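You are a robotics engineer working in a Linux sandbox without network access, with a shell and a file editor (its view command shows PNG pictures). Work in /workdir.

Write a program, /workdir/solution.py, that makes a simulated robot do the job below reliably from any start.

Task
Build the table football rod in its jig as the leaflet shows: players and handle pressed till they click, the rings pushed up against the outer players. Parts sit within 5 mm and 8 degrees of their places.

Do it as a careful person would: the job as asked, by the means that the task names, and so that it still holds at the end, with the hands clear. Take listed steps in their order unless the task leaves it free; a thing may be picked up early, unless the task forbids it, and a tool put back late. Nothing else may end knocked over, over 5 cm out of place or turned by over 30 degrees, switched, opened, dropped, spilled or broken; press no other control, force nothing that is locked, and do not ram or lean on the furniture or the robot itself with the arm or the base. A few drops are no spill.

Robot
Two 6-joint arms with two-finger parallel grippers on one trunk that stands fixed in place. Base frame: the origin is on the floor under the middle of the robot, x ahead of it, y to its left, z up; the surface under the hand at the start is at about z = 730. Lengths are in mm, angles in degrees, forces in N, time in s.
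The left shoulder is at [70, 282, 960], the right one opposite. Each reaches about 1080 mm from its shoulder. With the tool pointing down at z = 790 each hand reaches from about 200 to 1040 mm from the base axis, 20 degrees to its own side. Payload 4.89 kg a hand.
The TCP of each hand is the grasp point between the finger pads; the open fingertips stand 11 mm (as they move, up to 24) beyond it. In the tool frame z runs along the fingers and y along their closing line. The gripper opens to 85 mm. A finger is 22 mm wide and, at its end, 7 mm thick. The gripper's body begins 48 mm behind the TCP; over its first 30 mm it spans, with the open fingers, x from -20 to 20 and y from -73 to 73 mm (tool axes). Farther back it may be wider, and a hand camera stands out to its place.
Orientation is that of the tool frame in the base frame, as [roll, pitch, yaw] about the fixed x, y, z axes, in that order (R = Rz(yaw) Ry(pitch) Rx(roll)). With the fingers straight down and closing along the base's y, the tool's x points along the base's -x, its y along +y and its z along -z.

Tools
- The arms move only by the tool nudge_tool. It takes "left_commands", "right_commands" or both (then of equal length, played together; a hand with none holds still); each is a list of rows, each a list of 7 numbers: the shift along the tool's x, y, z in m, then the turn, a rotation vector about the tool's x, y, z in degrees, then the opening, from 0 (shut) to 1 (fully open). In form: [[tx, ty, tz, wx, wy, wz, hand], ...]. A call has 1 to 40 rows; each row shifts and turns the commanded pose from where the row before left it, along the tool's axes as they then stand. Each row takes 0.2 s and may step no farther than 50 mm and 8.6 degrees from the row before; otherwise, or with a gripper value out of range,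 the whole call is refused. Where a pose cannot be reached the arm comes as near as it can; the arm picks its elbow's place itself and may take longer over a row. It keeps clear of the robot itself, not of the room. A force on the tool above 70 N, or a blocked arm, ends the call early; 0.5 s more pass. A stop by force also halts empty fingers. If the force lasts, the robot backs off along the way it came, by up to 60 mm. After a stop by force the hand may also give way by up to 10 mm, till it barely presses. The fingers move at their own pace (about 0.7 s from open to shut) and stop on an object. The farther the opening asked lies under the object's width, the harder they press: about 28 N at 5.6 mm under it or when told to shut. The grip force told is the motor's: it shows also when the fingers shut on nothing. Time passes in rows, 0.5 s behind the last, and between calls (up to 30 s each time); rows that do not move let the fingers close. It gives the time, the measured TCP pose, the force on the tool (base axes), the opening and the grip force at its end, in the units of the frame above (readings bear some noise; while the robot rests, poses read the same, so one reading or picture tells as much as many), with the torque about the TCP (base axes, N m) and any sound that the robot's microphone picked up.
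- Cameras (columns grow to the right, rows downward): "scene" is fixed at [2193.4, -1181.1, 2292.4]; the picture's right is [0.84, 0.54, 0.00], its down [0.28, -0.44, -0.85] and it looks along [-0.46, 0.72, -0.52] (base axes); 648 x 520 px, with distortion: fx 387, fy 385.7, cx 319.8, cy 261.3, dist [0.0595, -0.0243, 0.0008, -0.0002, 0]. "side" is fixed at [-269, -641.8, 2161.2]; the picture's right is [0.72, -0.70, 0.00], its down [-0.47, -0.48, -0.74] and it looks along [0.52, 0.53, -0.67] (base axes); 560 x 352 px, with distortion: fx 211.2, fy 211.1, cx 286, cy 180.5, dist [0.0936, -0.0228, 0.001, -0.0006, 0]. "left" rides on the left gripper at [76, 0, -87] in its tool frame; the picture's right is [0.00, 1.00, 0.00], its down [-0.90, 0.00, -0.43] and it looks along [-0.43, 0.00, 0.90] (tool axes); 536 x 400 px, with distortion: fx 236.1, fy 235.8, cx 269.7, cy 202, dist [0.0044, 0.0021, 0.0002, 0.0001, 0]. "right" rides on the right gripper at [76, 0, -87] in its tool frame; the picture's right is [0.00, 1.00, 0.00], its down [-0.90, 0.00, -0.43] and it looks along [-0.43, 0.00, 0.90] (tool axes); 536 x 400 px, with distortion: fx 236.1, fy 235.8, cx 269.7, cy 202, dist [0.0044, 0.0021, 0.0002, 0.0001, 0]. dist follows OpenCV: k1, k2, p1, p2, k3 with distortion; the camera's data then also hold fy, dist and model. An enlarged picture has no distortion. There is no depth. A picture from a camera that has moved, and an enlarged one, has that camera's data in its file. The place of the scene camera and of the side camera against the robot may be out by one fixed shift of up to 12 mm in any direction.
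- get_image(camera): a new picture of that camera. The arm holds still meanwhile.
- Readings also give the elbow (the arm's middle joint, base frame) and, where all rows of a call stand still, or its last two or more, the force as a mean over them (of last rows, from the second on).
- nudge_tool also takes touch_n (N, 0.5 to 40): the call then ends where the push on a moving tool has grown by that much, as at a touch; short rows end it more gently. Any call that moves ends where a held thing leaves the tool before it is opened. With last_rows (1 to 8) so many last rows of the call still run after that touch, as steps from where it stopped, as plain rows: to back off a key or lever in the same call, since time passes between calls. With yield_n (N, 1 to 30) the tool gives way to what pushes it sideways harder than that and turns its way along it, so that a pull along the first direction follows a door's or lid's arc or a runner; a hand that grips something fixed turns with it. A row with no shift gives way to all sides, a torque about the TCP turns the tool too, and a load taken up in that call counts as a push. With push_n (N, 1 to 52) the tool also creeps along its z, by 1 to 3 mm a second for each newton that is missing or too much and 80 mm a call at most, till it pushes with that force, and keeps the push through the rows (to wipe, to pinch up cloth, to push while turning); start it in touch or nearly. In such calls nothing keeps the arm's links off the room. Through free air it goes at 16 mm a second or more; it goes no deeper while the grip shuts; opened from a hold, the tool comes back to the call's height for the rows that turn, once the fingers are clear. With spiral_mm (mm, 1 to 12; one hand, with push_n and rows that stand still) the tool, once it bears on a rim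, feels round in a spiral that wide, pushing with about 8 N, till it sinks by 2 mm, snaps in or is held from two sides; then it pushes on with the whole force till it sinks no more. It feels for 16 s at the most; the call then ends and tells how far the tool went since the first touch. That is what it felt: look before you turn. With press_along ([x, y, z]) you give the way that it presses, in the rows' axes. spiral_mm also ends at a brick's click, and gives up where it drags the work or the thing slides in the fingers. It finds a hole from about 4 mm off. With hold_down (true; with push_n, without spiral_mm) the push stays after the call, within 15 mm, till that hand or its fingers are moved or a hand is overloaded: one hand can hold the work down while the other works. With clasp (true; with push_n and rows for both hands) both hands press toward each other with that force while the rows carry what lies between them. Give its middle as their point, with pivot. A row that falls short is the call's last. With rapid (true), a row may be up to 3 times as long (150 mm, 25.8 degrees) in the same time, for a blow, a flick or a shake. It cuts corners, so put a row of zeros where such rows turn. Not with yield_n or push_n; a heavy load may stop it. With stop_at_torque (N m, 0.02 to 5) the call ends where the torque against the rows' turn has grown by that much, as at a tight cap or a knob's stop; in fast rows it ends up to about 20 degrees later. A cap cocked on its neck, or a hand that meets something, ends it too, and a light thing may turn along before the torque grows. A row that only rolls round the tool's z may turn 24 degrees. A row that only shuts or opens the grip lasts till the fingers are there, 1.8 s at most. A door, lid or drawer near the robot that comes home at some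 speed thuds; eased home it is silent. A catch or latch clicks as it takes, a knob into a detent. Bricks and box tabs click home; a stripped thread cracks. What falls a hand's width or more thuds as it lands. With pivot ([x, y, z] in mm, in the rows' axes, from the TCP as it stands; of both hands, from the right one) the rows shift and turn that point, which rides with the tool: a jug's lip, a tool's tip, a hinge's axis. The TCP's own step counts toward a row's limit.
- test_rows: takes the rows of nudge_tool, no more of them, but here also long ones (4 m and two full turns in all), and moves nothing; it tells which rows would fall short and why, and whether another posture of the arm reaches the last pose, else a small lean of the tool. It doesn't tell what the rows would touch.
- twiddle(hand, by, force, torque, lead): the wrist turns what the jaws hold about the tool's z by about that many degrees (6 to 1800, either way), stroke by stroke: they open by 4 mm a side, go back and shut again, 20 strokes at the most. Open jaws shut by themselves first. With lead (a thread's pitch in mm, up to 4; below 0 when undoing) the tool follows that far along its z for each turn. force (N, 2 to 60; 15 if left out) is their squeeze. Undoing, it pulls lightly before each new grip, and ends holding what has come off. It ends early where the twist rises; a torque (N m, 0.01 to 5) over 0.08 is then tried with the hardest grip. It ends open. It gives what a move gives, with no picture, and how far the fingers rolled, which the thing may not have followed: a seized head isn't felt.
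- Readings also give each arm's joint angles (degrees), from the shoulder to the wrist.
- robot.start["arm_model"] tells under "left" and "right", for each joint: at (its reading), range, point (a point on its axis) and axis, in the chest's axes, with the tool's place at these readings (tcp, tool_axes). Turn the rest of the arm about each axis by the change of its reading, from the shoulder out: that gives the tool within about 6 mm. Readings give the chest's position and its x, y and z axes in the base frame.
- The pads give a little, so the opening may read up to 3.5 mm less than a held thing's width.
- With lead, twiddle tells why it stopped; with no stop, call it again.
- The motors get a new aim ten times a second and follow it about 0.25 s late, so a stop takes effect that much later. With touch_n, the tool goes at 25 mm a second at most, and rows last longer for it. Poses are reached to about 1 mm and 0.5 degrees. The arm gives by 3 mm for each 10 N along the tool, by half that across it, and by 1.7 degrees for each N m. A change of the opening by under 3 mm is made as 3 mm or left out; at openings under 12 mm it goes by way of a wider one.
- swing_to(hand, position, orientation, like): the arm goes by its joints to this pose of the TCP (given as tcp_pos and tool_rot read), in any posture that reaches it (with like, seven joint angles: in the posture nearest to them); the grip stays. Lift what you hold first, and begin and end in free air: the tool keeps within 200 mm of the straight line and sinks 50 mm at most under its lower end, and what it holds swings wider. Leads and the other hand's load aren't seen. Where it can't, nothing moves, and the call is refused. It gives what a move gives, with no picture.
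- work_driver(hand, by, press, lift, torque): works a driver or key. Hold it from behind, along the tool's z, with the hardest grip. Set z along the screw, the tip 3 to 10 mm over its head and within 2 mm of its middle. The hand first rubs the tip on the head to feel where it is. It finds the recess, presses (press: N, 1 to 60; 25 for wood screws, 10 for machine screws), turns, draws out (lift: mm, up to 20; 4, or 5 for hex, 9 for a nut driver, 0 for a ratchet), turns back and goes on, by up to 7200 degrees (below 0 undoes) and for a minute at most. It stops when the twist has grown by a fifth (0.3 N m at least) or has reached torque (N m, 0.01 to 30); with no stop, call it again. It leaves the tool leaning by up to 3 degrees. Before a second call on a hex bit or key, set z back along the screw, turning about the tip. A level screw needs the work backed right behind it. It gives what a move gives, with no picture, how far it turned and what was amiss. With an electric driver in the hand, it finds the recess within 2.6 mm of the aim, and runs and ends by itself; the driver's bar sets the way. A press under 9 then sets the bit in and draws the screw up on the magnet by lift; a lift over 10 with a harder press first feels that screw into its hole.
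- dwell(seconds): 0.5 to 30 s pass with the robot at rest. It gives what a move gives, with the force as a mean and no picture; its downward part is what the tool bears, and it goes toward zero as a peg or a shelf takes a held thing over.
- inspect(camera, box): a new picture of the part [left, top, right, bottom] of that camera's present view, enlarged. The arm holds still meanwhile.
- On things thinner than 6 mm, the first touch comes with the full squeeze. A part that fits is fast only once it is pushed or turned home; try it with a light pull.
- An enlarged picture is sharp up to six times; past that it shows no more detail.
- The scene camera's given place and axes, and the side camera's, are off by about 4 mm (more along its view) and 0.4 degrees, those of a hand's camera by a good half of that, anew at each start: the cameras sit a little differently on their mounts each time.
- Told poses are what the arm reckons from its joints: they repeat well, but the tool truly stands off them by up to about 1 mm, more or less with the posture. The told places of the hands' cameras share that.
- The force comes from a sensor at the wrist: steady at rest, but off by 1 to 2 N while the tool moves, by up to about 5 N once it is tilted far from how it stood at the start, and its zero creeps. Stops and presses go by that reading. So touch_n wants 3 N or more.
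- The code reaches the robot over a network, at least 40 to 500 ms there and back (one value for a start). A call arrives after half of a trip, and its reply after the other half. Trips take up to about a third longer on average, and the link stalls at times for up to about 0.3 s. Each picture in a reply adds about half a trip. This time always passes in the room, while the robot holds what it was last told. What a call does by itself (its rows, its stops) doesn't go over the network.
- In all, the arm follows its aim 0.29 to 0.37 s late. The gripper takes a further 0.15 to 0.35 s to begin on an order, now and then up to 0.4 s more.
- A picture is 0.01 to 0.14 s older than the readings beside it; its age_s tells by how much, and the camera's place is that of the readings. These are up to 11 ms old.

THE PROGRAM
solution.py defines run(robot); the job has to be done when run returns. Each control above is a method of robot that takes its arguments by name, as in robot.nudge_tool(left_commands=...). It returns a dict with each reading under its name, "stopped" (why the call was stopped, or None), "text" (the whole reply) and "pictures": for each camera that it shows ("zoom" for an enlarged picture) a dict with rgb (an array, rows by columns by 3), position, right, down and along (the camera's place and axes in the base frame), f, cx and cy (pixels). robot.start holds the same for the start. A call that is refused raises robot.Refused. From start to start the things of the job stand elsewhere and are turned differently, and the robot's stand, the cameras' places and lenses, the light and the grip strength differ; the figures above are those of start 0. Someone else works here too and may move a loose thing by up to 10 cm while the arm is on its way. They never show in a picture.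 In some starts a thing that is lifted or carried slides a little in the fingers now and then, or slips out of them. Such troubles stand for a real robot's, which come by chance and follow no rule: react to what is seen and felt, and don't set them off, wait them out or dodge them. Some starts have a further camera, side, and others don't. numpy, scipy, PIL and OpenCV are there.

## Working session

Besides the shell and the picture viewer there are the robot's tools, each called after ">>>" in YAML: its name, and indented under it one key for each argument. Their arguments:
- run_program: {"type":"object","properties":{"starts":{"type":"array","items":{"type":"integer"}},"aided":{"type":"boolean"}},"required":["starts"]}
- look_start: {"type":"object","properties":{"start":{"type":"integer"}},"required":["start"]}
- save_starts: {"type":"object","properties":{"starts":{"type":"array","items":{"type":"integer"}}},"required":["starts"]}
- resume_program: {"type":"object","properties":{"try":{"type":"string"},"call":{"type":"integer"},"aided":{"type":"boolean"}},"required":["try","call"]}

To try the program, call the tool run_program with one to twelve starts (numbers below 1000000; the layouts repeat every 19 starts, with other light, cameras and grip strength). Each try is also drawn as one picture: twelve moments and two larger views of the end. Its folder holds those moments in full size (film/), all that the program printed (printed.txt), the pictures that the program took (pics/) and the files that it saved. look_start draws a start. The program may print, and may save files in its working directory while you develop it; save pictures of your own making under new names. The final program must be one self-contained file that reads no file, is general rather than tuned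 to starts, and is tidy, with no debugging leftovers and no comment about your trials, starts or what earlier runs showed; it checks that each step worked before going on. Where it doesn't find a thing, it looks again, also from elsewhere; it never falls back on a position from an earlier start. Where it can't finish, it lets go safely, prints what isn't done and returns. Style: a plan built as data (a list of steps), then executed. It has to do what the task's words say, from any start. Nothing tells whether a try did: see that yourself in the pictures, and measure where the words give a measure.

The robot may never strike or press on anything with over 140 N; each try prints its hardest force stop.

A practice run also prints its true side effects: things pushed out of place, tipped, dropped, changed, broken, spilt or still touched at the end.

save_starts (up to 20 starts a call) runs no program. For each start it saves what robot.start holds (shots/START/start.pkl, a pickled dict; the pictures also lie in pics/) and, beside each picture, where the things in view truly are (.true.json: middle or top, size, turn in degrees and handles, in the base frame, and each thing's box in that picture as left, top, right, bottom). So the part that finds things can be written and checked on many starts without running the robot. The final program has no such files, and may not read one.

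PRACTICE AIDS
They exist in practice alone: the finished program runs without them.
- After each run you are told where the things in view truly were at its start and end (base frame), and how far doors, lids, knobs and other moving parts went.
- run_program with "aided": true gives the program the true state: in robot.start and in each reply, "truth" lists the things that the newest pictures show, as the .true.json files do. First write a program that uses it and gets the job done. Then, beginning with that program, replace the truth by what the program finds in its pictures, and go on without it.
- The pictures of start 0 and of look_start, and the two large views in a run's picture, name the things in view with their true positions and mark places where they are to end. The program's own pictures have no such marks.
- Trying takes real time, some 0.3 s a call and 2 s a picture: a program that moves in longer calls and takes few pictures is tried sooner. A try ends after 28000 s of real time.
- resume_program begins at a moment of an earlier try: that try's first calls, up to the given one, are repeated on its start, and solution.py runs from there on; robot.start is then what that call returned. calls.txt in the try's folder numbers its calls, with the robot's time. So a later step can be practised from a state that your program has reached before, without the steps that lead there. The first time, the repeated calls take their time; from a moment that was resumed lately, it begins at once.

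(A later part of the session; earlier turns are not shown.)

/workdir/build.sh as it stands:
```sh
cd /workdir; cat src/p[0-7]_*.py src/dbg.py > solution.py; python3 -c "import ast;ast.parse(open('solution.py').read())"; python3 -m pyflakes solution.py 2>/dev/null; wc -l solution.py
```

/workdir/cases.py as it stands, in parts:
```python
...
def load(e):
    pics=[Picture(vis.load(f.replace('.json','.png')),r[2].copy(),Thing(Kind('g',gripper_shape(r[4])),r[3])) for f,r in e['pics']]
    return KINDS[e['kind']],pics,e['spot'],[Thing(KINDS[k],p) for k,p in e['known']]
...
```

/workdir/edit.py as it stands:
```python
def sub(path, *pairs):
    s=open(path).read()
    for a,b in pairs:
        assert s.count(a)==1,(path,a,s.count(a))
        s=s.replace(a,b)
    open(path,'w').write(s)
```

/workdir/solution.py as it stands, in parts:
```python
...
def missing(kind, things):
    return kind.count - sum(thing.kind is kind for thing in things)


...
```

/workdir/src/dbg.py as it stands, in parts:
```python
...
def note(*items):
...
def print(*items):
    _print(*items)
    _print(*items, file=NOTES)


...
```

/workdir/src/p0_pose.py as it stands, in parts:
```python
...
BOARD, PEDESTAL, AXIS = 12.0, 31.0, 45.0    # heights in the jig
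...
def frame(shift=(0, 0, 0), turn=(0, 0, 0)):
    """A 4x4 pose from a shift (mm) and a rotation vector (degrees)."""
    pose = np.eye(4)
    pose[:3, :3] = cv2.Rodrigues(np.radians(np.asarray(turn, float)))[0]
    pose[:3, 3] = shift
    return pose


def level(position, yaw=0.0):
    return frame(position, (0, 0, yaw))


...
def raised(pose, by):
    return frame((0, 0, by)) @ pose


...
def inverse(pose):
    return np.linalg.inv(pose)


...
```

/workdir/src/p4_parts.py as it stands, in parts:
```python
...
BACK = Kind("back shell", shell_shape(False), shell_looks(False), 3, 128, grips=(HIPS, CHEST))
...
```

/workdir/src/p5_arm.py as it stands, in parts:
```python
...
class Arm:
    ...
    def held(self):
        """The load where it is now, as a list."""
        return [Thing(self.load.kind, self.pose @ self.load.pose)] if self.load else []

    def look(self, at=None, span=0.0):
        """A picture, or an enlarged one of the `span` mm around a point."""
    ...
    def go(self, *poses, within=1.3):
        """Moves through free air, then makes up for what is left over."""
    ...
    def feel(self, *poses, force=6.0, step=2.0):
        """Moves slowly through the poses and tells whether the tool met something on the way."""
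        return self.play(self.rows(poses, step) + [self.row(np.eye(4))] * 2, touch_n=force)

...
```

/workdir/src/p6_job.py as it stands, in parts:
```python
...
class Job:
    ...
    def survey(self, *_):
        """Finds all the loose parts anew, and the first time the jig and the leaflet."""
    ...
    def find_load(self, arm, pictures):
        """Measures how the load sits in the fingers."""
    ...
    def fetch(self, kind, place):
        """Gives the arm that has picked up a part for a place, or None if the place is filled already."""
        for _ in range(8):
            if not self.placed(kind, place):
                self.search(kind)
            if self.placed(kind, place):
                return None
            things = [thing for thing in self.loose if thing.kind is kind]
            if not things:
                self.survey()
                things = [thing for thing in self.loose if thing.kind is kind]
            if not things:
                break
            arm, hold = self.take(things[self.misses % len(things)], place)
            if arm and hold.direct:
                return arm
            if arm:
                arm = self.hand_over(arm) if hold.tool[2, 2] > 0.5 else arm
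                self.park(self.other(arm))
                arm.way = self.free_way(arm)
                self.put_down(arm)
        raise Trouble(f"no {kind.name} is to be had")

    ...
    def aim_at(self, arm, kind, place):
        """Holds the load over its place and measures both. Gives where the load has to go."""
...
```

```bash
cd /workdir && python3 - <<'E'
from edit import sub
sub('src/p6_job.py',
('''            things = [thing for thing in self.loose if thing.kind is kind]
            if not things:
                self.survey()
                things = [thing for thing in self.loose if thing.kind is kind]
            if not things:
''','''            if missing(kind, self.loose) == kind.count:
                self.survey()
            things = [thing for thing in self.loose if thing.kind is kind]
            if not things:
'''))
E
bash build.sh; echo 'DROPS = (2, 1.0, ("rod","handle","bearing"))' >> solution.py
```

```text
1682 solution.py
```

>>> run_program:
  starts: [11,19]
  aided: true

```text
start 11: the program ran to its end; ended at 457 s after 218 calls; force stops 0; side effects: none; picture: runs/036_start11/film.png
truly, at the start (base frame, mm): player back shell middle [457.0, 410.0, 739.0], turned -100.0 degrees; player back shell middle [366.0, -103.0, 739.0], turned -17.0 degrees; player back shell middle [456.0, -476.0, 739.0], turned 46.0 degrees; football rod middle [681.0, -30.0, 758.0], turned 0.0 degrees; spacer middle [622.0, 124.0, 749.0], turned 0.0 degrees; buffer middle [622.0, -24.0, 751.0], turned 91.0 degrees; spacer middle [622.0, 199.0, 749.0], turned 0.0 degrees; buffer middle [622.0, -89.0, 751.0], turned -90.0 degrees; bearing middle [622.0, 55.0, 753.0], turned 180.0 degrees; player front shell middle [368.0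, 227.0, 737.0], turned -161.0 degrees; player front shell middle [356.0, 52.0, 737.0], turned -8.0 degrees; player front shell middle [453.0, -323.0, 737.0], turned -121.0 degrees; rod handle middle [622.0, -205.0, 750.0], turned -2.0 degrees; leaflet middle [826.0, -106.0, 863.0], turned -93.0 degrees
truly, at the end (base frame, mm): player back shell middle [506.0, 200.0, 770.0], turned -90.0 degrees; player back shell middle [499.0, 11.0, 772.0], turned -90.0 degrees; player back shell middle [504.0, -180.0, 772.0], turned -90.0 degrees; football rod middle [598.0, -33.0, 747.0], turned 172.0 degrees; spacer middle [589.0, 130.0, 746.0], turned 1.0 degrees; buffer middle [654.0, -23.0, 748.0], turned 177.0 degrees; spacer middle [591.0, 194.0, 745.0], turned 0.0 degrees; buffer middle [622.0, -89.0, 751.0], turned 0.0 degrees; bearing middle [654.0, 57.0, 749.0], turned 180.0 degrees; player front shell middle [368.0, 227.0, 737.0], turned -161.0 degrees; player front shell middle [356.0, 52.0, 737.0], turned -8.0 degrees; player front shell middle [453.0, -323.0, 737.0], turned -121.0 degrees; rod handle middle [622.0, -205.0, 750.0], turned -2.0 degrees; wash nozzle middle [420.0, -840.0, 746.0], turned -90.0 degrees; wash nozzle middle [480.0, -840.0, 746.0], turned -90.0 degrees; wash nozzle middle [540.0, -840.0, 746.0], turned -90.0 degrees
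Trouble in 'lay the rod': the rod slipped out of the fingers
Trouble in 'lay the rod': the fingers met something on their way to the rod
Trouble in 'lay the rod': the fingers met something on their way to the rod
Trouble in 'lay the rod': the rod slipped out of the fingers
Trouble in 'lay the rod': the rod lies where no hand can take it
Not done: lay the rod; lay the left front shell; press the left player shut; lay the middle front shell; press the middle player shut; lay the right front shell; press the right player shut; thread the left spacer; thread the left buffer; thread the right spacer; thread the right buffer; thread the bearing; put the handle on; press the handle home; push the right rings up; push the left rings up

start 19: the program ran to its end; ended at 1033 s after 397 calls; force stops 0; side effects: none; picture: runs/036_start19/film.png
truly, at the start (base frame, mm): player back shell middle [520.0, 353.0, 739.0], turned -62.0 degrees; player back shell middle [617.0, -378.0, 739.0], turned -135.0 degrees; player back shell middle [499.0, -356.0, 739.0], turned 172.0 degrees; football rod middle [781.0, -80.0, 758.0], turned 0.0 degrees; spacer middle [722.0, 74.0, 749.0], turned 0.0 degrees; buffer middle [722.0, -74.0, 751.0], turned 91.0 degrees; spacer middle [722.0, 149.0, 749.0], turned 0.0 degrees; buffer middle [722.0, -139.0, 751.0], turned -90.0 degrees; bearing middle [722.0, 5.0, 753.0], turned 180.0 degrees; player front shell middle [658.0, 320.0, 737.0], turned 35.0 degrees; player front shell middle [468.0, -1.0, 737.0], turned 134.0 degrees; player front shell middle [548.0, -565.0, 737.0], turned -18.0 degrees; rod handle middle [722.0, -255.0, 750.0], turned -2.0 degrees
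truly, at the end (base frame, mm): player back shell middle [607.0, 150.0, 770.0], turned -90.0 degrees; player back shell middle [607.0, -230.0, 770.0], turned -90.0 degrees; player back shell middle [606.0, -40.0, 770.0], turned -90.0 degrees; football rod middle [770.0, -81.0, 751.0], turned -8.0 degrees; spacer middle [722.0, 74.0, 749.0], turned 0.0 degrees; buffer middle [722.0, -74.0, 751.0], turned 91.0 degrees; spacer middle [722.0, 149.0, 749.0], turned 0.0 degrees; buffer middle [722.0, -139.0, 751.0], turned -90.0 degrees; bearing middle [722.0, 5.0, 753.0], turned 180.0 degrees; player front shell middle [658.0, 320.0, 737.0], turned 35.0 degrees; player front shell middle [468.0, -1.0, 737.0], turned 134.0 degrees; player front shell middle [548.0, -565.0, 737.0], turned -18.0 degrees; rod handle middle [722.0, -255.0, 750.0], turned -2.0 degrees
Trouble in 'lay the right back shell': the back shell does not sink into its place
Trouble in 'lay the rod': the rod slipped out of the fingers
Trouble in 'lay the rod': no rod is to be had
Trouble in 'lay the rod': the rod lies where no hand can take it
Trouble in 'lay the rod': the rod lies where no hand can take it
Trouble in 'lay the rod': the rod lies where no hand can take it
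Not done: lay the rod; lay the left front shell; press the left player shut; lay the middle front shell; press the middle player shut; lay the right front shell; press the right player shut; thread the left spacer; thread the left buffer; thread the right spacer; thread the right buffer; thread the bearing; put the handle on; press the handle home; push the right rings up; push the left rings up
```

```bash
cd /workdir; sed -n '/STEP lay the rod/,$p' runs/036_start11/notes.txt | grep -v "^    [a-z]" | cut -c1-190 | head -70; echo ======; sed -n '/STEP lay the right back/,$p' runs/036_start19/notes.txt | cut -c1-190 | head -120
```

```text
STEP lay the rod
look rod (0.3 -0.6 0.3 | 0.0 0.0 -0.1) 0.86
look rod (-0.1 0.1 -0.1 | 0.0 0.0 0.0) 0.97
grasp right (679.0 -30.6 771.1 | 121.0 121.0 12.7) 15.60 hold (-0.0 0.0 14.0 | 0.0 180.0 0.0) 0.00
      DROP rod (592.1 -28.3 834.3 | 123.1 123.1 8.9) lean False call 118
Trouble in 'lay the rod': the rod slipped out of the fingers
STEP lay the rod
      TRUE football rod [656.0, -29.0, 740.0] 171.00 90 [727.0, 754.0]
   looks rod (655.2 -34.3 747.6 | 1.4 1.4 -89.3) 0.86
examine rod (594.3 -27.8 749.9 | -0.0 -0.0 -90.0) -> (655.7 -28.4 739.9 | 0.5 0.6 -90.2) 0.74
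   looks rod (658.8 -28.6 742.1 | 0.3 0.3 -90.5) 0.92
examine rod (655.7 -28.4 749.9 | -0.0 -0.0 -90.2) -> (656.3 -28.4 739.7 | 0.5 0.5 -89.9) 0.74
      TRUTH ([656.0, -29.0, 740.0], 171.0, 90, [727.0, 754.0]) ([622.0, -205.0, 750.0], -2.0, 90, [734.0, 766.0])
      TRUTH ([656.0, -29.0, 740.0], 171.0, 90, [727.0, 754.0]) ([622.0, -205.0, 750.0], -2.0, 90, [734.0, 766.0])
look rod (0.1 -0.1 0.6 | -0.0 -0.0 -0.1) 0.94
look rod (-0.1 -0.1 -0.2 | -0.0 -0.0 0.1) 0.83
Trouble in 'lay the rod': the fingers met something on their way to the rod
STEP lay the rod
   looks rod (657.2 -29.6 743.5 | 0.8 0.8 -90.0) 0.92
examine rod (656.3 -28.4 749.9 | 0.0 0.0 -89.9) -> (656.3 -28.4 739.6 | 0.5 0.5 -89.9) 0.80
      TRUTH ([656.0, -29.0, 740.0], 171.0, 90, [727.0, 754.0]) ([622.0, -205.0, 750.0], -2.0, 90, [734.0, 766.0])
look rod (0.4 -0.1 0.7 | -0.0 -0.0 -0.2) 0.95
look rod (-0.2 -0.0 -0.2 | -0.0 -0.0 -0.0) 0.78
Trouble in 'lay the rod': the fingers met something on their way to the rod
STEP lay the rod
   looks rod (658.1 -31.9 742.9 | 1.5 1.5 -89.3) 0.92
examine rod (656.3 -28.4 749.9 | 0.0 0.0 -89.9) -> (656.3 -28.5 739.6 | 0.5 0.6 -89.9) 0.77
      TRUTH ([656.0, -29.0, 740.0], 171.0, 90, [727.0, 754.0]) ([622.0, -205.0, 750.0], -2.0, 90, [734.0, 766.0])
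look rod (-0.1 0.0 0.8 | -0.0 -0.0 -0.1) 0.92
look rod (-0.0 -0.1 -0.5 | -0.0 -0.0 0.1) 0.94
grasp right (655.8 -58.3 762.6 | -126.7 -127.2 -0.6) 15.60 hold (30.0 0.0 21.0 | 0.0 180.0 0.0) 16.00
      CALL 183 362.40 stopped in row 6 (right hand): the held thing left the tool; the commanded pose is now the measured  
Trouble in 'lay the rod': the rod slipped out of the fingers
STEP lay the rod
      TRUE player back shell [499.0, 11.0, 772.0] -90.00 2 [760.0, 783.0]
      TRUE football rod [598.0, -33.0, 747.0] 172.00 92 [724.0, 771.0]
      TRUE spacer [589.0, 130.0, 746.0] 1.00 84 [725.0, 767.0]
      TRUE buffer [654.0, -23.0, 748.0] 177.00 88 [724.0, 771.0]
      TRUE spacer [591.0, 194.0, 745.0] 0.00 90 [724.0, 766.0]
      TRUE bearing [654.0, 57.0, 749.0] 180.00 90 [728.0, 770.0]
   looks rod (542.5 -27.1 741.3 | -1.8 -2.0 -85.1) 0.50
examine rod (526.1 -25.0 749.9 | 0.0 0.0 -89.9) -> (526.1 -25.0 749.9 | 0.0 0.0 -89.9) 0.00
      TRUTH ([598.0, -33.0, 747.0], 172.0, 92, [724.0, 771.0]) ([622.0, -205.0, 750.0], -2.0, 90, [734.0, 766.0])
      TRUE square beer mat [1192.0, -434.0, 1109.0] 138.00 83 [1062.0, 1156.0]
   looks rod (594.3 -29.8 750.3 | 0.5 -0.6 85.0) 0.90
examine rod (596.0 -36.0 749.9 | 0.0 0.0 85.0) -> (597.7 -31.6 746.5 | 1.5 1.3 -94.7) 0.73
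      TRUTH ([598.0, -33.0, 747.0], 172.0, 92, [724.0, 771.0]) ([622.0, -205.0, 750.0], -2.0, 90, [734.0, 766.0])
Trouble in 'lay the rod': the rod lies where no hand can take it
Not done: lay the rod; lay the left front shell; press the left player shut; lay the middle front shell; press the middle player shut; lay the right front shell; press the right player shut;
======
STEP lay the right back shell
look back shell (-0.9 0.9 -0.0 | 0.0 0.0 0.2) 1.03
look back shell (0.1 0.0 -0.0 | 0.0 0.0 0.3) 1.00
grasp right (606.4 -367.3 755.7 | -68.4 -166.4 -0.6) 28.20 hold (-15.0 0.0 26.6 | 0.0 180.0 0.0) 0.00
      TRUE player back shell [605.0, -230.0, 794.0] -90.00 0 [785.0, 803.0]
load back shell (-0.5 0.1 -0.2 | -0.0 0.1 0.0) 0.82 wide (-0.1 0.1 -0.7 | 0.0 -0.2 0.0) 0.83
target (0.3 0.3 0.0 | -0.0 0.0 0.0) 0.67
seat (-0.3 0.1 -4.6 | 0.3 -0.1 0.1) [-0.1 0.4 -0.5]
load back shell (0.9 0.4 0.6 | 0.0 -1.8 0.0) 0.70 wide (0.9 0.4 0.6 | 0.0 -1.8 0.0) 0.83
target (0.1 0.3 0.0 | -0.0 -0.0 0.0) 0.76
seat (-0.5 -0.5 -5.8 | -0.2 -0.3 0.1) [-0.2 0.0 -0.1]
load back shell (-0.1 -0.2 -0.1 | 0.0 0.0 0.0) 0.81 wide (-0.1 -0.2 -0.2 | 0.0 -0.0 0.0) 0.79
target (0.0 0.3 0.0 | -0.0 -0.0 0.0) 0.73
seat (-0.3 0.2 -4.6 | -0.2 -0.2 0.1) [-0.1 0.1 -0.2]
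load back shell (0.4 -0.0 0.1 | 0.0 -0.4 -0.1) 0.83 wide (0.8 -0.0 0.2 | 0.0 -2.5 -0.0) 0.81
target (0.1 0.2 -0.1 | -0.0 -0.0 0.0) 0.74
seat (-0.2 0.3 -4.6 | -0.1 -0.1 0.2) [0.1 -0.1 0.3]
load back shell (0.1 -0.1 0.0 | -0.0 -0.2 0.0) 0.84 wide (0.2 -0.1 -0.1 | -0.0 -0.4 0.0) 0.82
target (0.3 0.4 -0.0 | -0.0 0.0 0.0) 0.71
seat (-0.0 0.3 -5.6 | 0.1 -0.2 -0.2) [0.1 0.2 0.9]
load back shell (-0.4 0.1 -0.1 | -0.0 -0.1 0.0) 0.84 wide (-0.2 0.1 -0.4 | -0.0 -0.3 -0.0) 0.84
target (0.1 0.2 -0.1 | -0.0 -0.0 0.0) 0.75
seat (0.2 -0.2 -5.4 | 0.2 0.2 -0.2) [0.4 -0.2 0.8]
load back shell (0.3 0.1 0.1 | -0.0 -0.4 0.0) 0.83 wide (0.4 0.2 -0.2 | 0.0 -1.4 0.1) 0.77
target (0.2 0.2 -0.1 | -0.0 0.0 0.0) 0.73
seat (0.3 0.2 -4.7 | 0.1 -0.5 0.4) [-0.3 0.3 0.8]
load back shell (-0.1 -0.5 -0.1 | -0.0 -0.1 0.0) 0.84 wide (0.3 -0.5 -0.4 | 0.0 -0.4 0.0) 0.85
target (0.4 0.0 -0.1 | -0.0 -0.0 0.0) 0.75
seat (0.2 0.1 -3.8 | -0.3 0.3 -0.1) [0.3 -0.3 0.2]
load back shell (0.1 0.1 -0.1 | -0.0 -0.1 -0.0) 0.85 wide (0.9 0.1 -1.0 | 0.0 -0.5 0.0) 0.82
target (0.2 0.1 -0.1 | -0.0 -0.0 0.0) 0.76
seat (-0.1 0.0 -4.4 | 0.1 -0.3 -0.0) [-0.2 -0.3 -0.5]
load back shell (0.1 0.0 -0.1 | -0.0 0.1 0.1) 0.87 wide (0.3 -0.0 -0.3 | 0.0 -0.0 0.0) 0.87
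target (0.2 0.1 -0.0 | -0.0 0.0 0.0) 0.74
seat (0.1 0.1 -5.2 | 0.1 -0.0 0.0) [0.0 -0.2 -0.6]
load back shell (0.5 -0.2 0.2 | 0.0 -0.6 -0.0) 0.83 wide (1.1 -0.2 -0.3 | -0.0 -1.2 0.1) 0.83
target (0.2 0.1 -0.0 | -0.0 -0.0 0.0) 0.73
seat (0.1 -0.4 -4.8 | -0.3 -0.2 0.0) [0.0 0.2 -0.4]
load back shell (-0.2 0.7 0.1 | -0.0 -0.4 -0.0) 0.80 wide (0.4 0.6 -0.5 | 0.0 -0.9 0.0) 0.82
target (0.1 0.4 -0.0 | -0.0 0.0 0.0) 0.74
seat (0.4 0.5 -5.1 | 0.4 -0.4 0.2) [0.3 0.3 0.9]
Trouble in 'lay the right back shell': the back shell does not sink into its place
STEP lay the right back shell
   looks back shell (617.7 -378.0 740.1 | -4.2 -5.8 -46.8) 0.81
examine back shell (617.7 -379.0 749.4 | 0.0 0.0 -44.8) -> (617.1 -377.8 729.5 | 0.9 0.2 -44.6) 0.83
      TRUTH ([607.0, 150.0, 770.0], -90.0, 0, [761.0, 779.0]) ([617.0, -379.0, 739.0], -135.0, 0, [730.0, 748.0]) ([606.0, -40.0, 770.0], -90.0, 0, [761.0, 779.0])
look back shell (0.3 -0.5 -0.0 | 0.0 0.0 -0.2) 1.04
look back shell (0.3 -0.0 -0.0 | 0.0 0.0 0.2) 1.06
grasp right (606.3 -368.2 756.1 | 68.7 166.2 -0.1) 28.20 hold (-15.0 0.0 26.6 | 0.0 180.0 0.0) 0.00
load back shell (-0.5 0.1 -0.1 | -0.0 0.1 0.1) 0.85 wide (-0.4 0.1 -0.3 | -0.0 0.2 0.0) 0.84
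target (0.0 0.3 -0.1 | -0.0 -0.0 0.0) 0.66
seat (-0.9 0.3 -0.5 | -0.0 -0.2 -0.1) [-0.3 0.2 0.4]
      TRUE player back shell [607.0, -230.0, 770.0] -90.00 0 [761.0, 779.0]
confirm back shell (-0.2 0.6 1.0 | 0.0 -0.3 0.0) 0.76
AT call 211 cpu 67.32 MB 583
STEP lay the rod
look rod (0.3 -0.2 0.2 | 0.0 0.0 -0.1) 0.99
look rod (0.1 0.1 0.0 | 0.0 0.0 -0.0) 0.99
grasp right (778.5 -80.3 771.0 | 121.3 120.8 12.7) 15.70 hold (-0.0 0.0 14.0 | 0.0 180.0 0.0) 0.00
      DROP rod (725.0 -80.6 834.3 | 121.1 120.8 12.7) lean False call 223
Trouble in 'lay the rod': the rod slipped out of the fingers
STEP lay the rod
      TRUE football rod [770.0, -81.0, 751.0] -8.00 88 [725.0, 776.0]
   looks rod (765.5 -81.5 754.4 | -1.0 -1.1 -85.7) 0.88
examine rod (728.1 -80.7 749.4 | -0.0 -0.0 -90.1) -> (770.2 -80.3 749.7 | -2.0 -2.1 -86.3) 0.79
   looks rod (761.9 -82.8 761.2 | -0.9 -1.0 -85.7) 0.89
examine rod (770.2 -80.3 749.4 | 0.0 0.0 -86.3) -> (759.2 -83.6 748.9 | -1.4 -1.6 -86.1) 0.46
      TRUTH ([770.0, -81.0, 751.0], -8.0, 88, [725.0, 776.0]) ([722.0, -255.0, 750.0], -2.0, 90, [734.0, 766.0])
      TRUTH ([770.0, -81.0, 751.0], -8.0, 88, [725.0, 776.0]) ([722.0, -255.0, 750.0], -2.0, 90, [734.0, 766.0])
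   looks rod (762.9 -84.9 760.2 | -0.3 0.2 94.8) 0.89
examine rod (776.0 -80.0 749.4 | 0.0 0.0 94.0) -> (768.6 -83.9 752.4 | -0.8 -0.8 -85.1) 0.50
      TRUTH ([770.0, -81.0, 751.0], -8.0, 88, [725.0, 776.0]) ([722.0, -255.0, 750.0], -2.0, 90, [734.0, 766.0])
   looks rod (622.7 -117.3 754.5 | 1.0 -0.7 107.8) 0.42
examine rod (664.0 -88.0 749.4 | 0.0 0.0 117.0) -> (626.1 -114.0 748.4 | 0.5 0.7 -72.0) 0.04
      TRUTH ([770.0, -81.0, 751.0], -8.0, 88, [725.0, 776.0]) ([722.0, -255.0, 750.0], -2.0, 90, [734.0, 766.0])
   looks rod (750.4 -635.3 751.7 | 1.0 -1.2 80.4) 0.64
examine rod (768.0 -640.0 749.4 | 0.0 0.0 86.0) -> (751.7 -635.8 756.2 | 0.7 -0.8 80.2) -0.02
      TRUTH ([770.0, -81.0, 751.0], -8.0, 88, [725.0, 776.0]) ([722.0, -255.0, 750.0], -2.0, 90, [734.0, 766.0])
   looks rod (734.6 -14.9 766.0 | 0.4 -0.3 100.8) 0.57
examine rod (764.0 -16.0 749.4 | 0.0 0.0 93.0) -> (730.4 -12.2 768.9 | 1.4 1.7 -79.0) 0.47
      TRUTH ([770.0, -81.0, 751.0], -8.0, 88, [725.0, 776.0]) ([722.0, -255.0, 750.0], -2.0, 90, [734.0, 766.0])
survey 
    jig (605.0 -40.2 729.4 | 0.1 0.1 -0.0) 
    leaflet (866.0 28.5 729.4 | 0.0 0.0 -2.0) 
    front shell (659.8 319.7 730.2 | 0.0 0.0 124.7) 
    spacer (722.6 149.2 748.7 | 0.0 0.0 92.3) 
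    spacer (722.6 74.0 748.9 | 0.0 0.0 91.8) 
    bearing (722.7 4.9 751.7 | 0.0 0.0 90.6) 
    front shell (468.5 -0.7 729.8 | -0.0 -0.0 -135.8) 
    buffer (722.1 -74.2 750.7 | 0.0 0.0 92.6) 
    buffer (722.4 -138.8 750.3 | 0.0 0.0 89.6) 
    handle (721.8 -254.4 749.4 | 0.0 0.0 -89.9) 
    front shell (548.3 -564.7 729.7 | 0.0 0.0 71.7)
Trouble in 'lay the rod': no rod is to be had
STEP lay the rod
   looks rod (762.0 -85.1 760.7 | -0.5 0.4 94.8) 0.89
examine rod (776.0 -80.0 749.4 | 0.0 0.0 94.0) -> (756.9 -87.1 752.7 | -0.9 -1.0 -85.5) 0.50
      TRUTH ([770.0, -81.0, 751.0], -8.0, 88, [725.0, 776.0]) ([722.0, -255.0, 750.0], -2.0, 90, [734.0, 766.0])
   looks rod (623.2 -120.2 755.6 | 1.8 -1.3 107.7) 0.42
examine rod (664.0 -84.0 749.4 | 0.0 0.0 117.0) -> (624.8 -121.4 768.0 | 1.3 -1.0 107.6) 0.06
      TRUTH ([770.0, -81.0, 751.0], -8.0, 88, [725.0, 776.0]) ([722.0, -255.0, 750.0], -2.0, 90, [734.0, 766.0])
   looks rod (751.2 -639.3 752.9 | 1.0 -1.2 80.8) 0.64
examine rod (760.0 -644.0 749.4 | 0.0 0.0 84.0) -> (751.0 -639.0 747.1 | 0.9 0.8 -99.3) -0.02
      TRUTH ([770.0, -81.0, 751.0], -8.0, 88, [725.0, 776.0]) ([722.0, -255.0, 750.0], -2.0, 90, [734.0, 766.0])
   looks rod (762.7 -79.4 763.8 | -1.1 1.0 93.8) 0.89
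examine rod (764.0 -24.0 749.4 | 0.0 0.0 93.0) -> (770.3 -79.9 749.2 | -1.9 -2.1 -86.3) 0.79
   looks rod (762.6 -82.2 759.1 | -1.2 -1.2 -85.8) 0.89
examine rod (770.3 -79.9 749.4 | 0.0 0.0 -86.3) -> (770.3 -80.3 749.7 | -1.9 -2.1 -86.3) 0.81
      TRUTH ([770.0, -81.0, 751.0], -8.0, 88, [725.0, 776.0]) ([722.0, -255.0, 750.0], -2.0, 90, [734.0, 766.0])
      TRUTH ([770.0, -81.0, 751.0], -8.0, 88, [725.0, 776.0]) ([722.0, -255.0, 750.0], -2.0, 90, [734.0, 766.0])
Trouble in 'lay the rod': the rod lies where no hand can take it
STEP lay the rod
   looks rod (763.6 -84.8 762.5 | -0.5 -0.5 -85.4) 0.88
examine rod (770.3 -80.3 749.4 | 0.0 0.0 -86.3) -> (770.3 -80.2 749.6 | -2.0 -2.2 -86.4) 0.79
      TRUTH ([770.0, -81.0, 751.0], -8.0, 88, [725.0, 776.0]) ([722.0, -255.0, 750.0], -2.0, 90, [734.0, 766.0])
Trouble in 'lay the rod': the rod lies where no hand can take it
STEP lay the rod
   looks rod (762.0 -82.6 761.2 | -1.0 -1.1 -85.8) 0.89
examine rod (770.3 -80.2 749.4 | 0.0 0.0 -86.4) -> (767.5 -84.6 753.3 | -0.5 -0.5 -84.8) 0.51
      TRUTH ([770.0, -81.0, 751.0], -8.0, 88, [725.0, 776.0]) ([722.0, -255.0, 750.0], -2.0, 90, [734.0, 766.0])
```

```bash
cd /workdir && grep -h "^seat" runs/03[2-6]*/notes.txt | awk '{print $4, $9,$10,$11}' | tr '\n' ';' | cut -c1-3000; echo; grep -n "AT call" runs/036_start19/notes.txt | head -5; sed -n 100,122p runs/036_start19/calls.txt | cut -c1-220; cat res.py; cat exp1.py | head -30; sed -n 1,40p runs/036_start19/notes.txt | cut -c1-200
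```

```text
-0.1 [-0.7 -0.3 1.1];-0.1 [0.4 0.6 0.5];-0.2 [0.6 1.2 0.4];0.4 [0.7 0.7 -2.3];-2.9 [-0.5 0.8 0.3];-3.6 [0.4 0.6 -0.4];-4.2 [0.0 0.2 0.3];-3.7 [-0.5 0.9 -0.9];-1.3 [-0.8 0.9 0.4];-2.5 [0.2 1.1 1.0];-2.1 [-0.1 1.1 0.7];-3.5 [0.4 1.3 0.1];-2.4 [1.1 1.6 1.1];-2.1 [0.8 1.5 1.1];-1.9 [0.4 1.2 1.4];-1.2 [-1.7 1.2 1.3];-0.0 [0.3 -0.1 0.7];0.1 [0.0 0.1 0.8];-0.3 [0.4 -0.2 1.1];0.4 [0.2 -0.8 -2.6];-1.3 [0.3 0.3 1.1];-1.2 [0.0 -0.4 1.4];-1.1 [0.7 0.1 0.6];-0.2 [0.4 1.3 -0.1];-0.2 [0.2 -1.0 0.5];0.4 [0.2 -0.1 0.5];0.3 [-0.1 -0.3 -3.0];-1.3 [-0.5 0.8 1.3];-1.3 [0.4 0.3 0.7];-1.4 [0.2 0.0 0.4];-0.0 [0.1 -0.1 1.4];-4.2 [0.3 0.1 0.9];-0.2 [0.1 0.1 0.8];-0.2 [-0.1 0.5 0.3];0.2 [0.7 -0.2 -1.4];-1.6 [0.1 0.0 0.7];-1.6 [-0.5 -0.2 1.0];0.1 [0.1 0.2 1.1];-0.2 [-0.3 0.1 0.1];-0.2 [-0.1 0.0 0.7];-0.5 [-0.1 0.1 1.0];0.1 [0.0 -0.4 1.2];-0.4 [0.5 0.1 0.3];-0.2 [0.3 0.4 0.5];-0.1 [-0.1 0.8 0.7];-3.3 [0.8 0.3 -0.4];-0.5 [-0.6 0.2 0.7];-0.4 [-0.1 0.0 0.6];-0.2 [0.7 1.0 -2.9];-1.3 [0.0 0.2 2.0];-1.6 [0.6 0.4 1.2];-2.0 [-0.1 0.0 1.3];-0.1 [0.5 -0.4 0.7];-2.6 [0.2 0.5 -0.3];-2.6 [0.2 0.3 -0.7];-2.3 [-0.2 0.4 0.3];-2.1 [0.4 0.9 0.8];-1.3 [-0.1 0.7 -0.4];-0.2 [0.1 0.9 0.3];0.1 [0.4 1.1 -2.5];-1.6 [0.8 -0.3 1.9];-1.4 [-0.1 0.4 1.6];-4.4 [-0.6 0.8 -0.9];-3.3 [-0.7 1.1 -1.5];-3.9 [-1.2 1.3 -0.3];-1.5 [-0.5 1.1 0.0];-4.7 [-0.3 -0.2 -0.4];0.0 [-0.1 0.1 0.2];-0.5 [-0.1 -0.1 0.3];-0.0 [-0.1 0.2 1.0];0.4 [-0.1 -0.1 0.6];-0.0 [0.1 0.3 0.4];0.1 [0.1 0.1 0.5];0.5 [0.2 0.1 -2.6];-1.0 [-0.7 -0.1 1.1];-1.3 [-0.7 -0.3 0.7];-1.5 [-0.1 0.3 1.2];-0.3 [0.1 0.4 0.7];-4.5 [0.0 0.3 -0.7];-0.6 [-0.3 -0.1 0.2];-0.2 [-0.3 0.0 1.4];-4.4 [-0.3 -0.4 0.3];-3.7 [0.0 -0.3 0.7];0.5 [-0.2 0.7 0.6];-0.2 [0.3 0.3 1.0];-4.6 [-0.1 0.4 -0.5];-5.8 [-0.2 0.0 -0.1];-4.6 [-0.1 0.1 -0.2];-4.6 [0.1 -0.1 0.3];-5.6 [0.1 0.2 0.9];-5.4 [0.4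 -0.2 0.8];-4.7 [-0.3 0.3 0.8];-3.8 [0.3 -0.3 0.2];-4.4 [-0.2 -0.3 -0.5];-5.2 [0.0 -0.2 -0.6];-4.8 [0.0 0.2 -0.4];-5.1 [0.3 0.3 0.9];-0.5 [-0.3 0.2 0.4];

1:AT call 0 cpu 1.20 MB 101
24:AT call 36 cpu 38.96 MB 583
42:AT call 69 cpu 42.24 MB 583
53:AT call 92 cpu 44.26 MB 583
108:AT call 211 cpu 67.32 MB 583
100 236.3 s nudge_tool
101 239.1 s nudge_tool
102 240.8 s nudge_tool
103 243.0 s nudge_tool
104 246.1 s nudge_tool
105 246.6 s get_image
106 247.3 s inspect
107 249.7 s nudge_tool
108 251.0 s nudge_tool
109 253.1 s nudge_tool
110 254.8 s nudge_tool
111 255.3 s get_image
112 256.0 s inspect
113 258.4 s nudge_tool
114 259.7 s nudge_tool
115 261.6 s nudge_tool
116 263.3 s nudge_tool
117 264.6 s nudge_tool
118 265.1 s get_image
119 265.8 s inspect
120 268.1 s nudge_tool
121 269.4 s nudge_tool
122 271.5 s nudge_tool
"""python3 res.py RUN 'step text' [exp.py]: builds a solution.py that resumes at that step"""
import sys,glob,pickle,base64,zlib,subprocess
subprocess.run('bash build.sh',shell=True)
d=glob.glob(f'runs/{sys.argv[1]}*')[0]; S=pickle.load(open(d+'/states.pkl','rb'))
k=[k for k in S if sys.argv[2] in k][0]; st=dict(S[k],step=k)
with open('solution.py','a') as f:
    f.write('\nRESUME = %r\n'%base64.b64encode(zlib.compress(pickle.dumps((st,S['start'])))).decode())
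    if len(sys.argv)>3: f.write(open(sys.argv[3]).read())
print(d,k,'call',st['call'])


def experiment(job, spy):
    L, R = job.arms["left"], job.arms["right"]
    for a in (L, R):
        job.park(a)
    def st(tag, arm):
        r = spy.last
        note(tag, arm.side, arm.pose, np.array(r[arm.side + "_joint angles"]), str(r["stopped"])[:60], [l for l in r["text"].split("\n") if "short" in l or "clear" in l])
    for x, z, tilt in ((400, 250, 90), (480, 250, 90), (400, 250, 75)):
        L.opening, R.opening = 22, 44
        gl, gr = tool_pose((x, 20, TABLE + z), 90, tilt), tool_pose((x, -20, TABLE + z + 54), -90, tilt)
        for arm, g in ((L, gl), (R, gr)):
            path = [tool_pose((x, 120 * arm.outward, TABLE + z), 90 * arm.outward, 0), g @ frame((0, 0, -60)), g]
            note(spy.test_rows(**{arm.side + "_commands": arm.rows(path, 300, 60)})["text"])
            try:
                arm.go(*path)
            except Trouble as t:
                note("trouble", t)
            st("at", arm)
        R.look(); L.look(); spy.get_image(camera="scene")
        for arm in (R, L):
            arm.go(arm.aim @ frame((0, 0, -60)), tool_pose((x, 200 * arm.outward, TABLE + z), 90 * arm.outward, 0), within=8)
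AT call 0 cpu 1.20 MB 101
STEP find the jig and the parts
      TRUE leaflet [963.0, 23.0, 863.0] -92.00 0 [730.0, 995.0]
felt 0.56
calibrate left (605.7 -39.8 729.5 | 0.1 0.1 -0.1) 0.78 (-2.4 -2.2 4.7 | -0.3 0.1 -0.1)
felt 0.55
calibrate right (605.0 -40.2 729.4 | 0.1 0.1 -0.0) 0.78 (0.8 -1.9 1.1 | -0.1 0.0 -0.2)
survey 
    jig (605.0 -40.2 729.4 | 0.1 0.1 -0.0) 
    leaflet (866.0 28.5 729.4 | 0.0 0.0 -2.0) 
    back shell (520.2 353.3 730.7 | 0.0 0.0 28.9) 
    front shell (660.4 322.3 728.5 | 0.0 0.0 124.9) 
    spacer (722.2 148.9 749.2 | 0.0 0.0 89.3) 
    spacer (721.8 73.9 749.2 | 0.0 0.0 89.2) 
    bearing (723.7 4.2 750.6 | 0.0 0.0 87.2) 
    front shell (468.9 -0.3 729.4 | -0.0 -0.0 -135.9) 
    buffer (722.4 -73.8 749.4 | 0.0 0.0 90.6) 
    rod (781.4 -80.2 756.9 | -0.0 -0.0 -90.0) 
    buffer (722.1 -139.1 749.7 | 0.0 0.0 90.2) 
    handle (721.5 -254.3 749.5 | 0.0 0.0 -90.0) 
    back shell (498.4 -356.0 728.9 | -0.0 -0.0 -98.4) 
    back shell (616.9 -379.4 728.4 | 0.0 0.0 -45.0) 
    front shell (548.5 -564.8 730.0 | 0.0 0.0 71.6)
AT call 36 cpu 38.96 MB 583
STEP lay the left back shell
look back shell (0.3 0.3 -0.0 | 0.0 0.0 -0.7) 0.94
look back shell (0.0 0.2 0.0 | 0.0 0.0 0.1) 0.99
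grasp left (507.0 346.8 756.0 | -44.5 174.4 -0.2) 28.20 hold (-15.0 0.0 26.6 | 0.0 180.0 0.0) 0.00
      TRUE player back shell [607.0, 150.0, 793.0] -90.00 0 [784.0, 803.0]
load back shell (-0.2 0.9 -0.1 | -0.0 -0.1 -0.1) 0.78 wide (0.0 0.9 -0.2 | -0.0 -0.4 -0.2) 0.76
target (0.2 -0.0 -0.1 | 0.0 -0.0 0.0) 0.71
seat (-0.8 0.1 -4.4 | -0.0 -0.3 -0.0) [-0.3 -0.4 0.3]
load back shell (1.1 -0.2 -0.2 | -0.0 -0.1 0.2) 0.74 wide (0.4 -0.3 0.4 | -0.0 -1.2 0.1) 0.77
target (0.2 0.1 -0.0 | 0.0 -0.0 0.0) 0.72
seat (0.2 0.2 -3.7 | 0.1 0.3 0.3) [0.0 -0.3 0.7]
      TRUE player back shell [604.0, 150.0, 795.0] -90.00 1 [786.0, 805.0]
load back shell (-0.6 0.1 0.1 | -0.0 -0.6 -0.0) 0.72 wide (-0.4 0.1 0.2 | 0.0 -1.3 -0.1) 0.77
target (0.1 0.1 -0.1 | 0.0 -0.0 0.0) 0.72
seat (0.1 0.5 0.5 | 0.1 0.0 -0.2) [-0.2 0.7 0.6]
      TRUE player back shell [607.0, 150.0, 770.0] -90.00 0 [761.0, 779.0]
```

```bash
cd /workdir && ls runs/036_start19/pics | sed -n '1,400p' | grep png | tr '\n' ' ' | cut -c1-1500; python3 - <<'E'
import json,glob
for f in sorted(glob.glob('runs/036_start19/pics/*.true.json'))[:60]:
    t=json.load(open(f))
    t=t if isinstance(t,list) else t.get('things',t)
    print(f.split('/')[-1],[(x['centre'],x['yaw'],x['tilt']) for x in t if 'back' in x['name'] and x['centre'][1]<-200 and x['centre'][1]>-260])
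E
```

```text
000_left.png 000_right.png 000_scene.png 000_side.png 005_right.png 007_right.png 010_right.png 013_right.png 017_left.png 019_left.png 022_left.png 025_left.png 028_left.png 031_left.png 038_right.png 041_right.png 044_right.png 047_right.png 055_zoom.png 059_zoom.png 067_left.png 068_zoom.png 074_left.png 075_zoom.png 081_left.png 082_zoom.png 089_left.png 095_zoom.png 098_zoom.png 107_right.png 108_zoom.png 115_right.png 119_zoom.png 122_zoom.png 130_right.png 131_zoom.png 136_right.png 137_zoom.png 144_right.png 145_zoom.png 152_right.png 153_zoom.png 158_right.png 159_zoom.png 165_right.png 166_zoom.png 171_right.png 172_zoom.png 178_right.png 179_zoom.png 184_right.png 185_zoom.png 191_right.png 192_zoom.png 197_right.png 198_zoom.png 204_right.png 205_zoom.png 219_zoom.png 221_zoom.png 223_zoom.png 227_zoom.png 230_zoom.png 237_right.png 238_zoom.png 245_right.png 248_zoom.png 251_zoom.png 264_right.png 267_right.png 269_right.png 272_right.png 275_right.png 277_right.png 280_right.png 283_right.png 285_right.png 287_right.png 290_left.png 292_left.png 294_left.png 299_right.png 301_right.png 303_right.png 307_right.png 309_right.png 311_right.png 314_right.png 316_right.png 318_right.png 322_right.png 325_right.png 327_right.png 331_right.png 333_right.png 335_right.png 337_right.png 340_left.png 342_left.png 348_right.png 350_right.png 352_right.png 354_right.png 357_left.png 359_left.png 361_left.png 366_right.png 368_right.png 370_right.png 373_right.png 375_right.
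```

```bash
cd /workdir && python3 - <<'E'
import cv2,numpy as np
fs=['130_right','131_zoom','144_right','145_zoom','237_right','238_zoom']
ims=[cv2.resize(cv2.imread(f'runs/036_start19/pics/{f}.png'),(640,480),interpolation=cv2.INTER_CUBIC) for f in fs]
cv2.imwrite('v/m.png',np.vstack([np.hstack(ims[i:i+2]) for i in (0,2,4)]))
E
```

```text
(no output)
```

View /workdir/v/m.png

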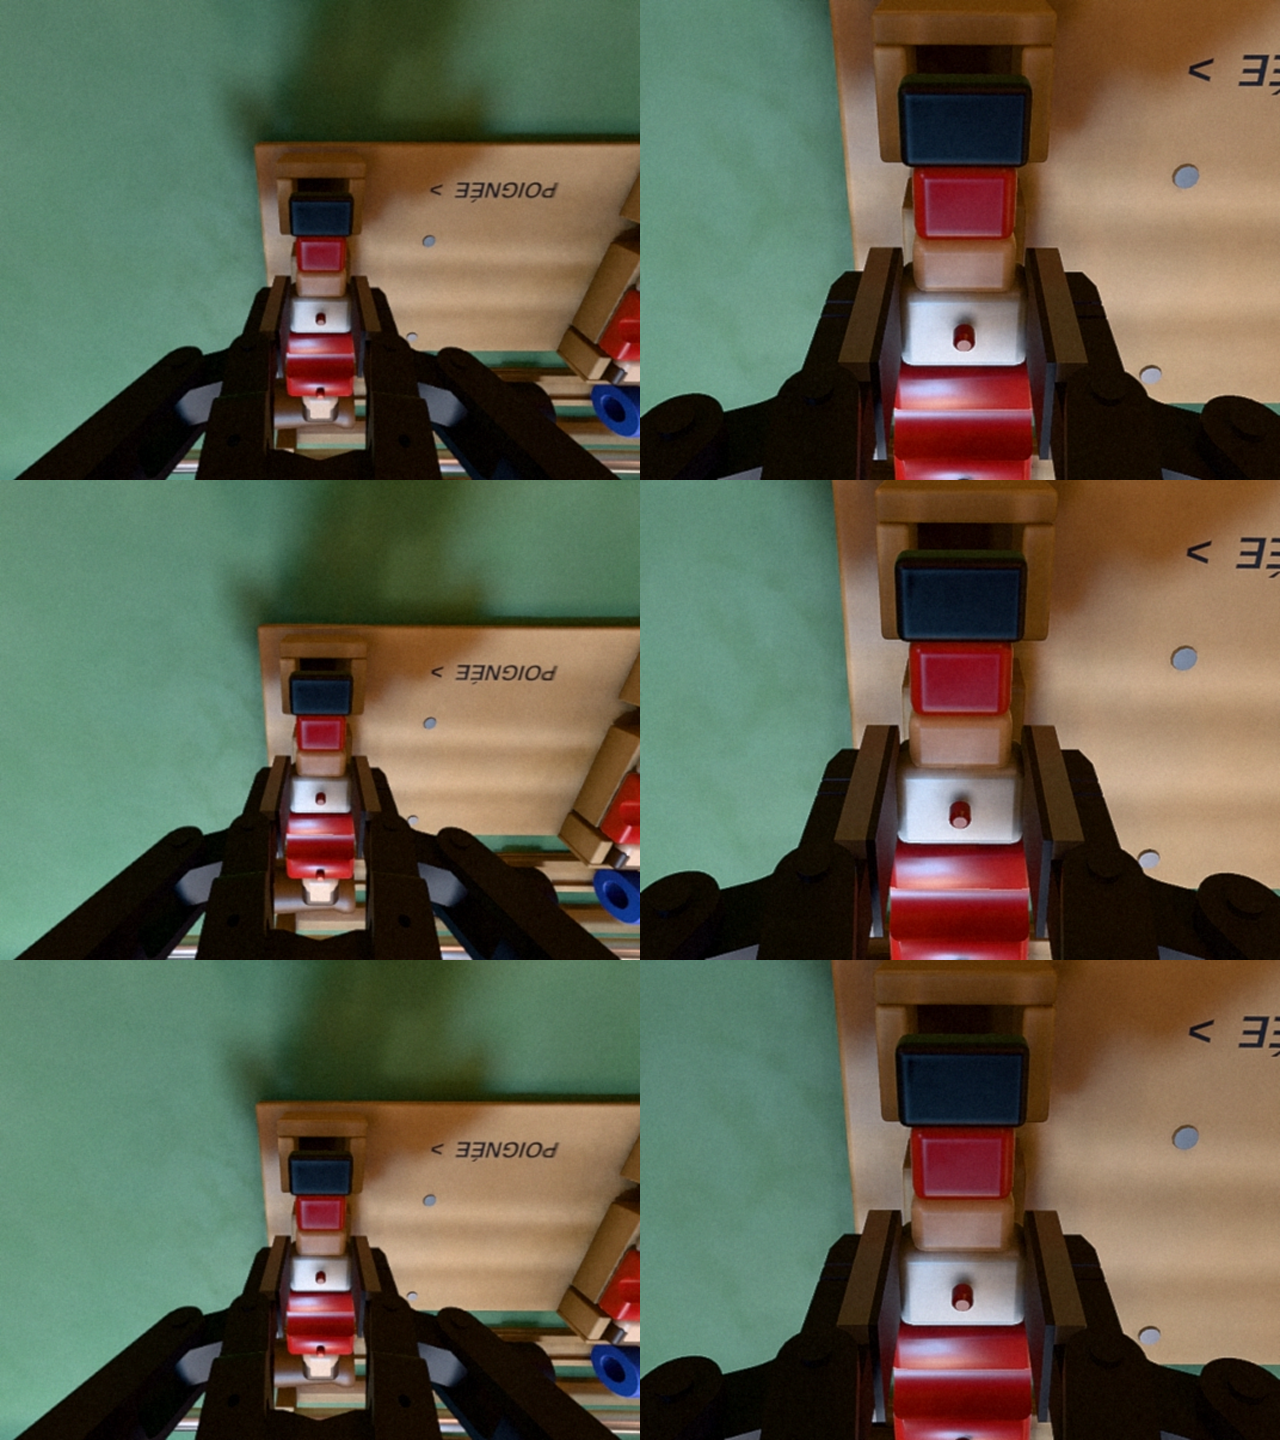

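```bash
cd /workdir && cat > exp2.py <<'E'


def experiment(job, spy):
    place = level((0, -190, PEDESTAL))
    arm = job.fetch(BACK, place)
    target = job.aim_at(arm, BACK, place)
    note("target", target, "load", arm.load.pose)
    for dy in (0, 1, -1):
        for dx in (0, 1, 2, -1, -2):
            tool = target @ frame((dx, dy, 0)) @ inverse(arm.load.pose)
            arm.go(raised(tool, 16))
            arm.go(raised(tool, 9))
            start = inverse(target) @ arm.held()[0].pose
            arm.feel(raised(tool, -3), force=4)
            txt = str(spy.last["stopped"])[:150]
            mom = np.array(spy.last[arm.side + "_moment"])
            r = spy.get_image(camera=arm.side)
            t = [(t["centre"], t["yaw"], t["tilt"], t["foot_top_z"]) for t in r["truth"] if "back" in t["name"] and abs(t["centre"][1] + 230) < 20]
            note("try", dx, dy, "from", start, "to", inverse(target) @ arm.held()[0].pose, arm.force, mom * 100, t, txt)
    job.find_load(arm, [arm.look()])
E
python3 res.py 036_start19 'lay the right back' exp2.py
```

```text
1682 solution.py
runs/036_start19 lay the right back shell call 92
```

>>> resume_program:
  try: "036_start19"
  call: 92
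  aided: true

```text
start 19: the program ran to its end; ended at 330 s after 76 calls; force stops 0; side effects: rod back1 is still touched; picture: runs/037_start19/film.png
truly, at the start (base frame, mm): player back shell middle [520.0, 353.0, 739.0], turned -62.0 degrees; player back shell middle [617.0, -378.0, 739.0], turned -135.0 degrees; player back shell middle [499.0, -356.0, 739.0], turned 172.0 degrees; football rod middle [781.0, -80.0, 758.0], turned 0.0 degrees; spacer middle [722.0, 74.0, 749.0], turned 0.0 degrees; buffer middle [722.0, -74.0, 751.0], turned 91.0 degrees; spacer middle [722.0, 149.0, 749.0], turned 0.0 degrees; buffer middle [722.0, -139.0, 751.0], turned -90.0 degrees; bearing middle [722.0, 5.0, 753.0], turned 180.0 degrees; player front shell middle [658.0, 320.0, 737.0], turned 35.0 degrees; player front shell middle [468.0, -1.0, 737.0], turned 134.0 degrees; player front shell middle [548.0, -565.0, 737.0], turned -18.0 degrees; rod handle middle [722.0, -255.0, 750.0], turned -2.0 degrees
truly, at the end (base frame, mm): player back shell middle [607.0, 150.0, 770.0], turned -90.0 degrees; player back shell middle [604.0, -231.0, 777.0], turned -90.0 degrees; player back shell middle [606.0, -40.0, 770.0], turned -90.0 degrees; football rod middle [781.0, -80.0, 758.0], turned 0.0 degrees; spacer middle [722.0, 74.0, 749.0], turned 0.0 degrees; buffer middle [722.0, -74.0, 751.0], turned 91.0 degrees; spacer middle [722.0, 149.0, 749.0], turned 0.0 degrees; buffer middle [722.0, -139.0, 751.0], turned -90.0 degrees; bearing middle [722.0, 5.0, 753.0], turned 180.0 degrees; player front shell middle [658.0, 320.0, 737.0], turned 35.0 degrees; player front shell middle [468.0, -1.0, 737.0], turned 134.0 degrees; player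 front shell middle [548.0, -565.0, 737.0], turned -18.0 degrees; rod handle middle [722.0, -255.0, 750.0], turned -2.0 degrees; leaflet middle [963.0, 23.0, 863.0], turned -92.0 degrees
```

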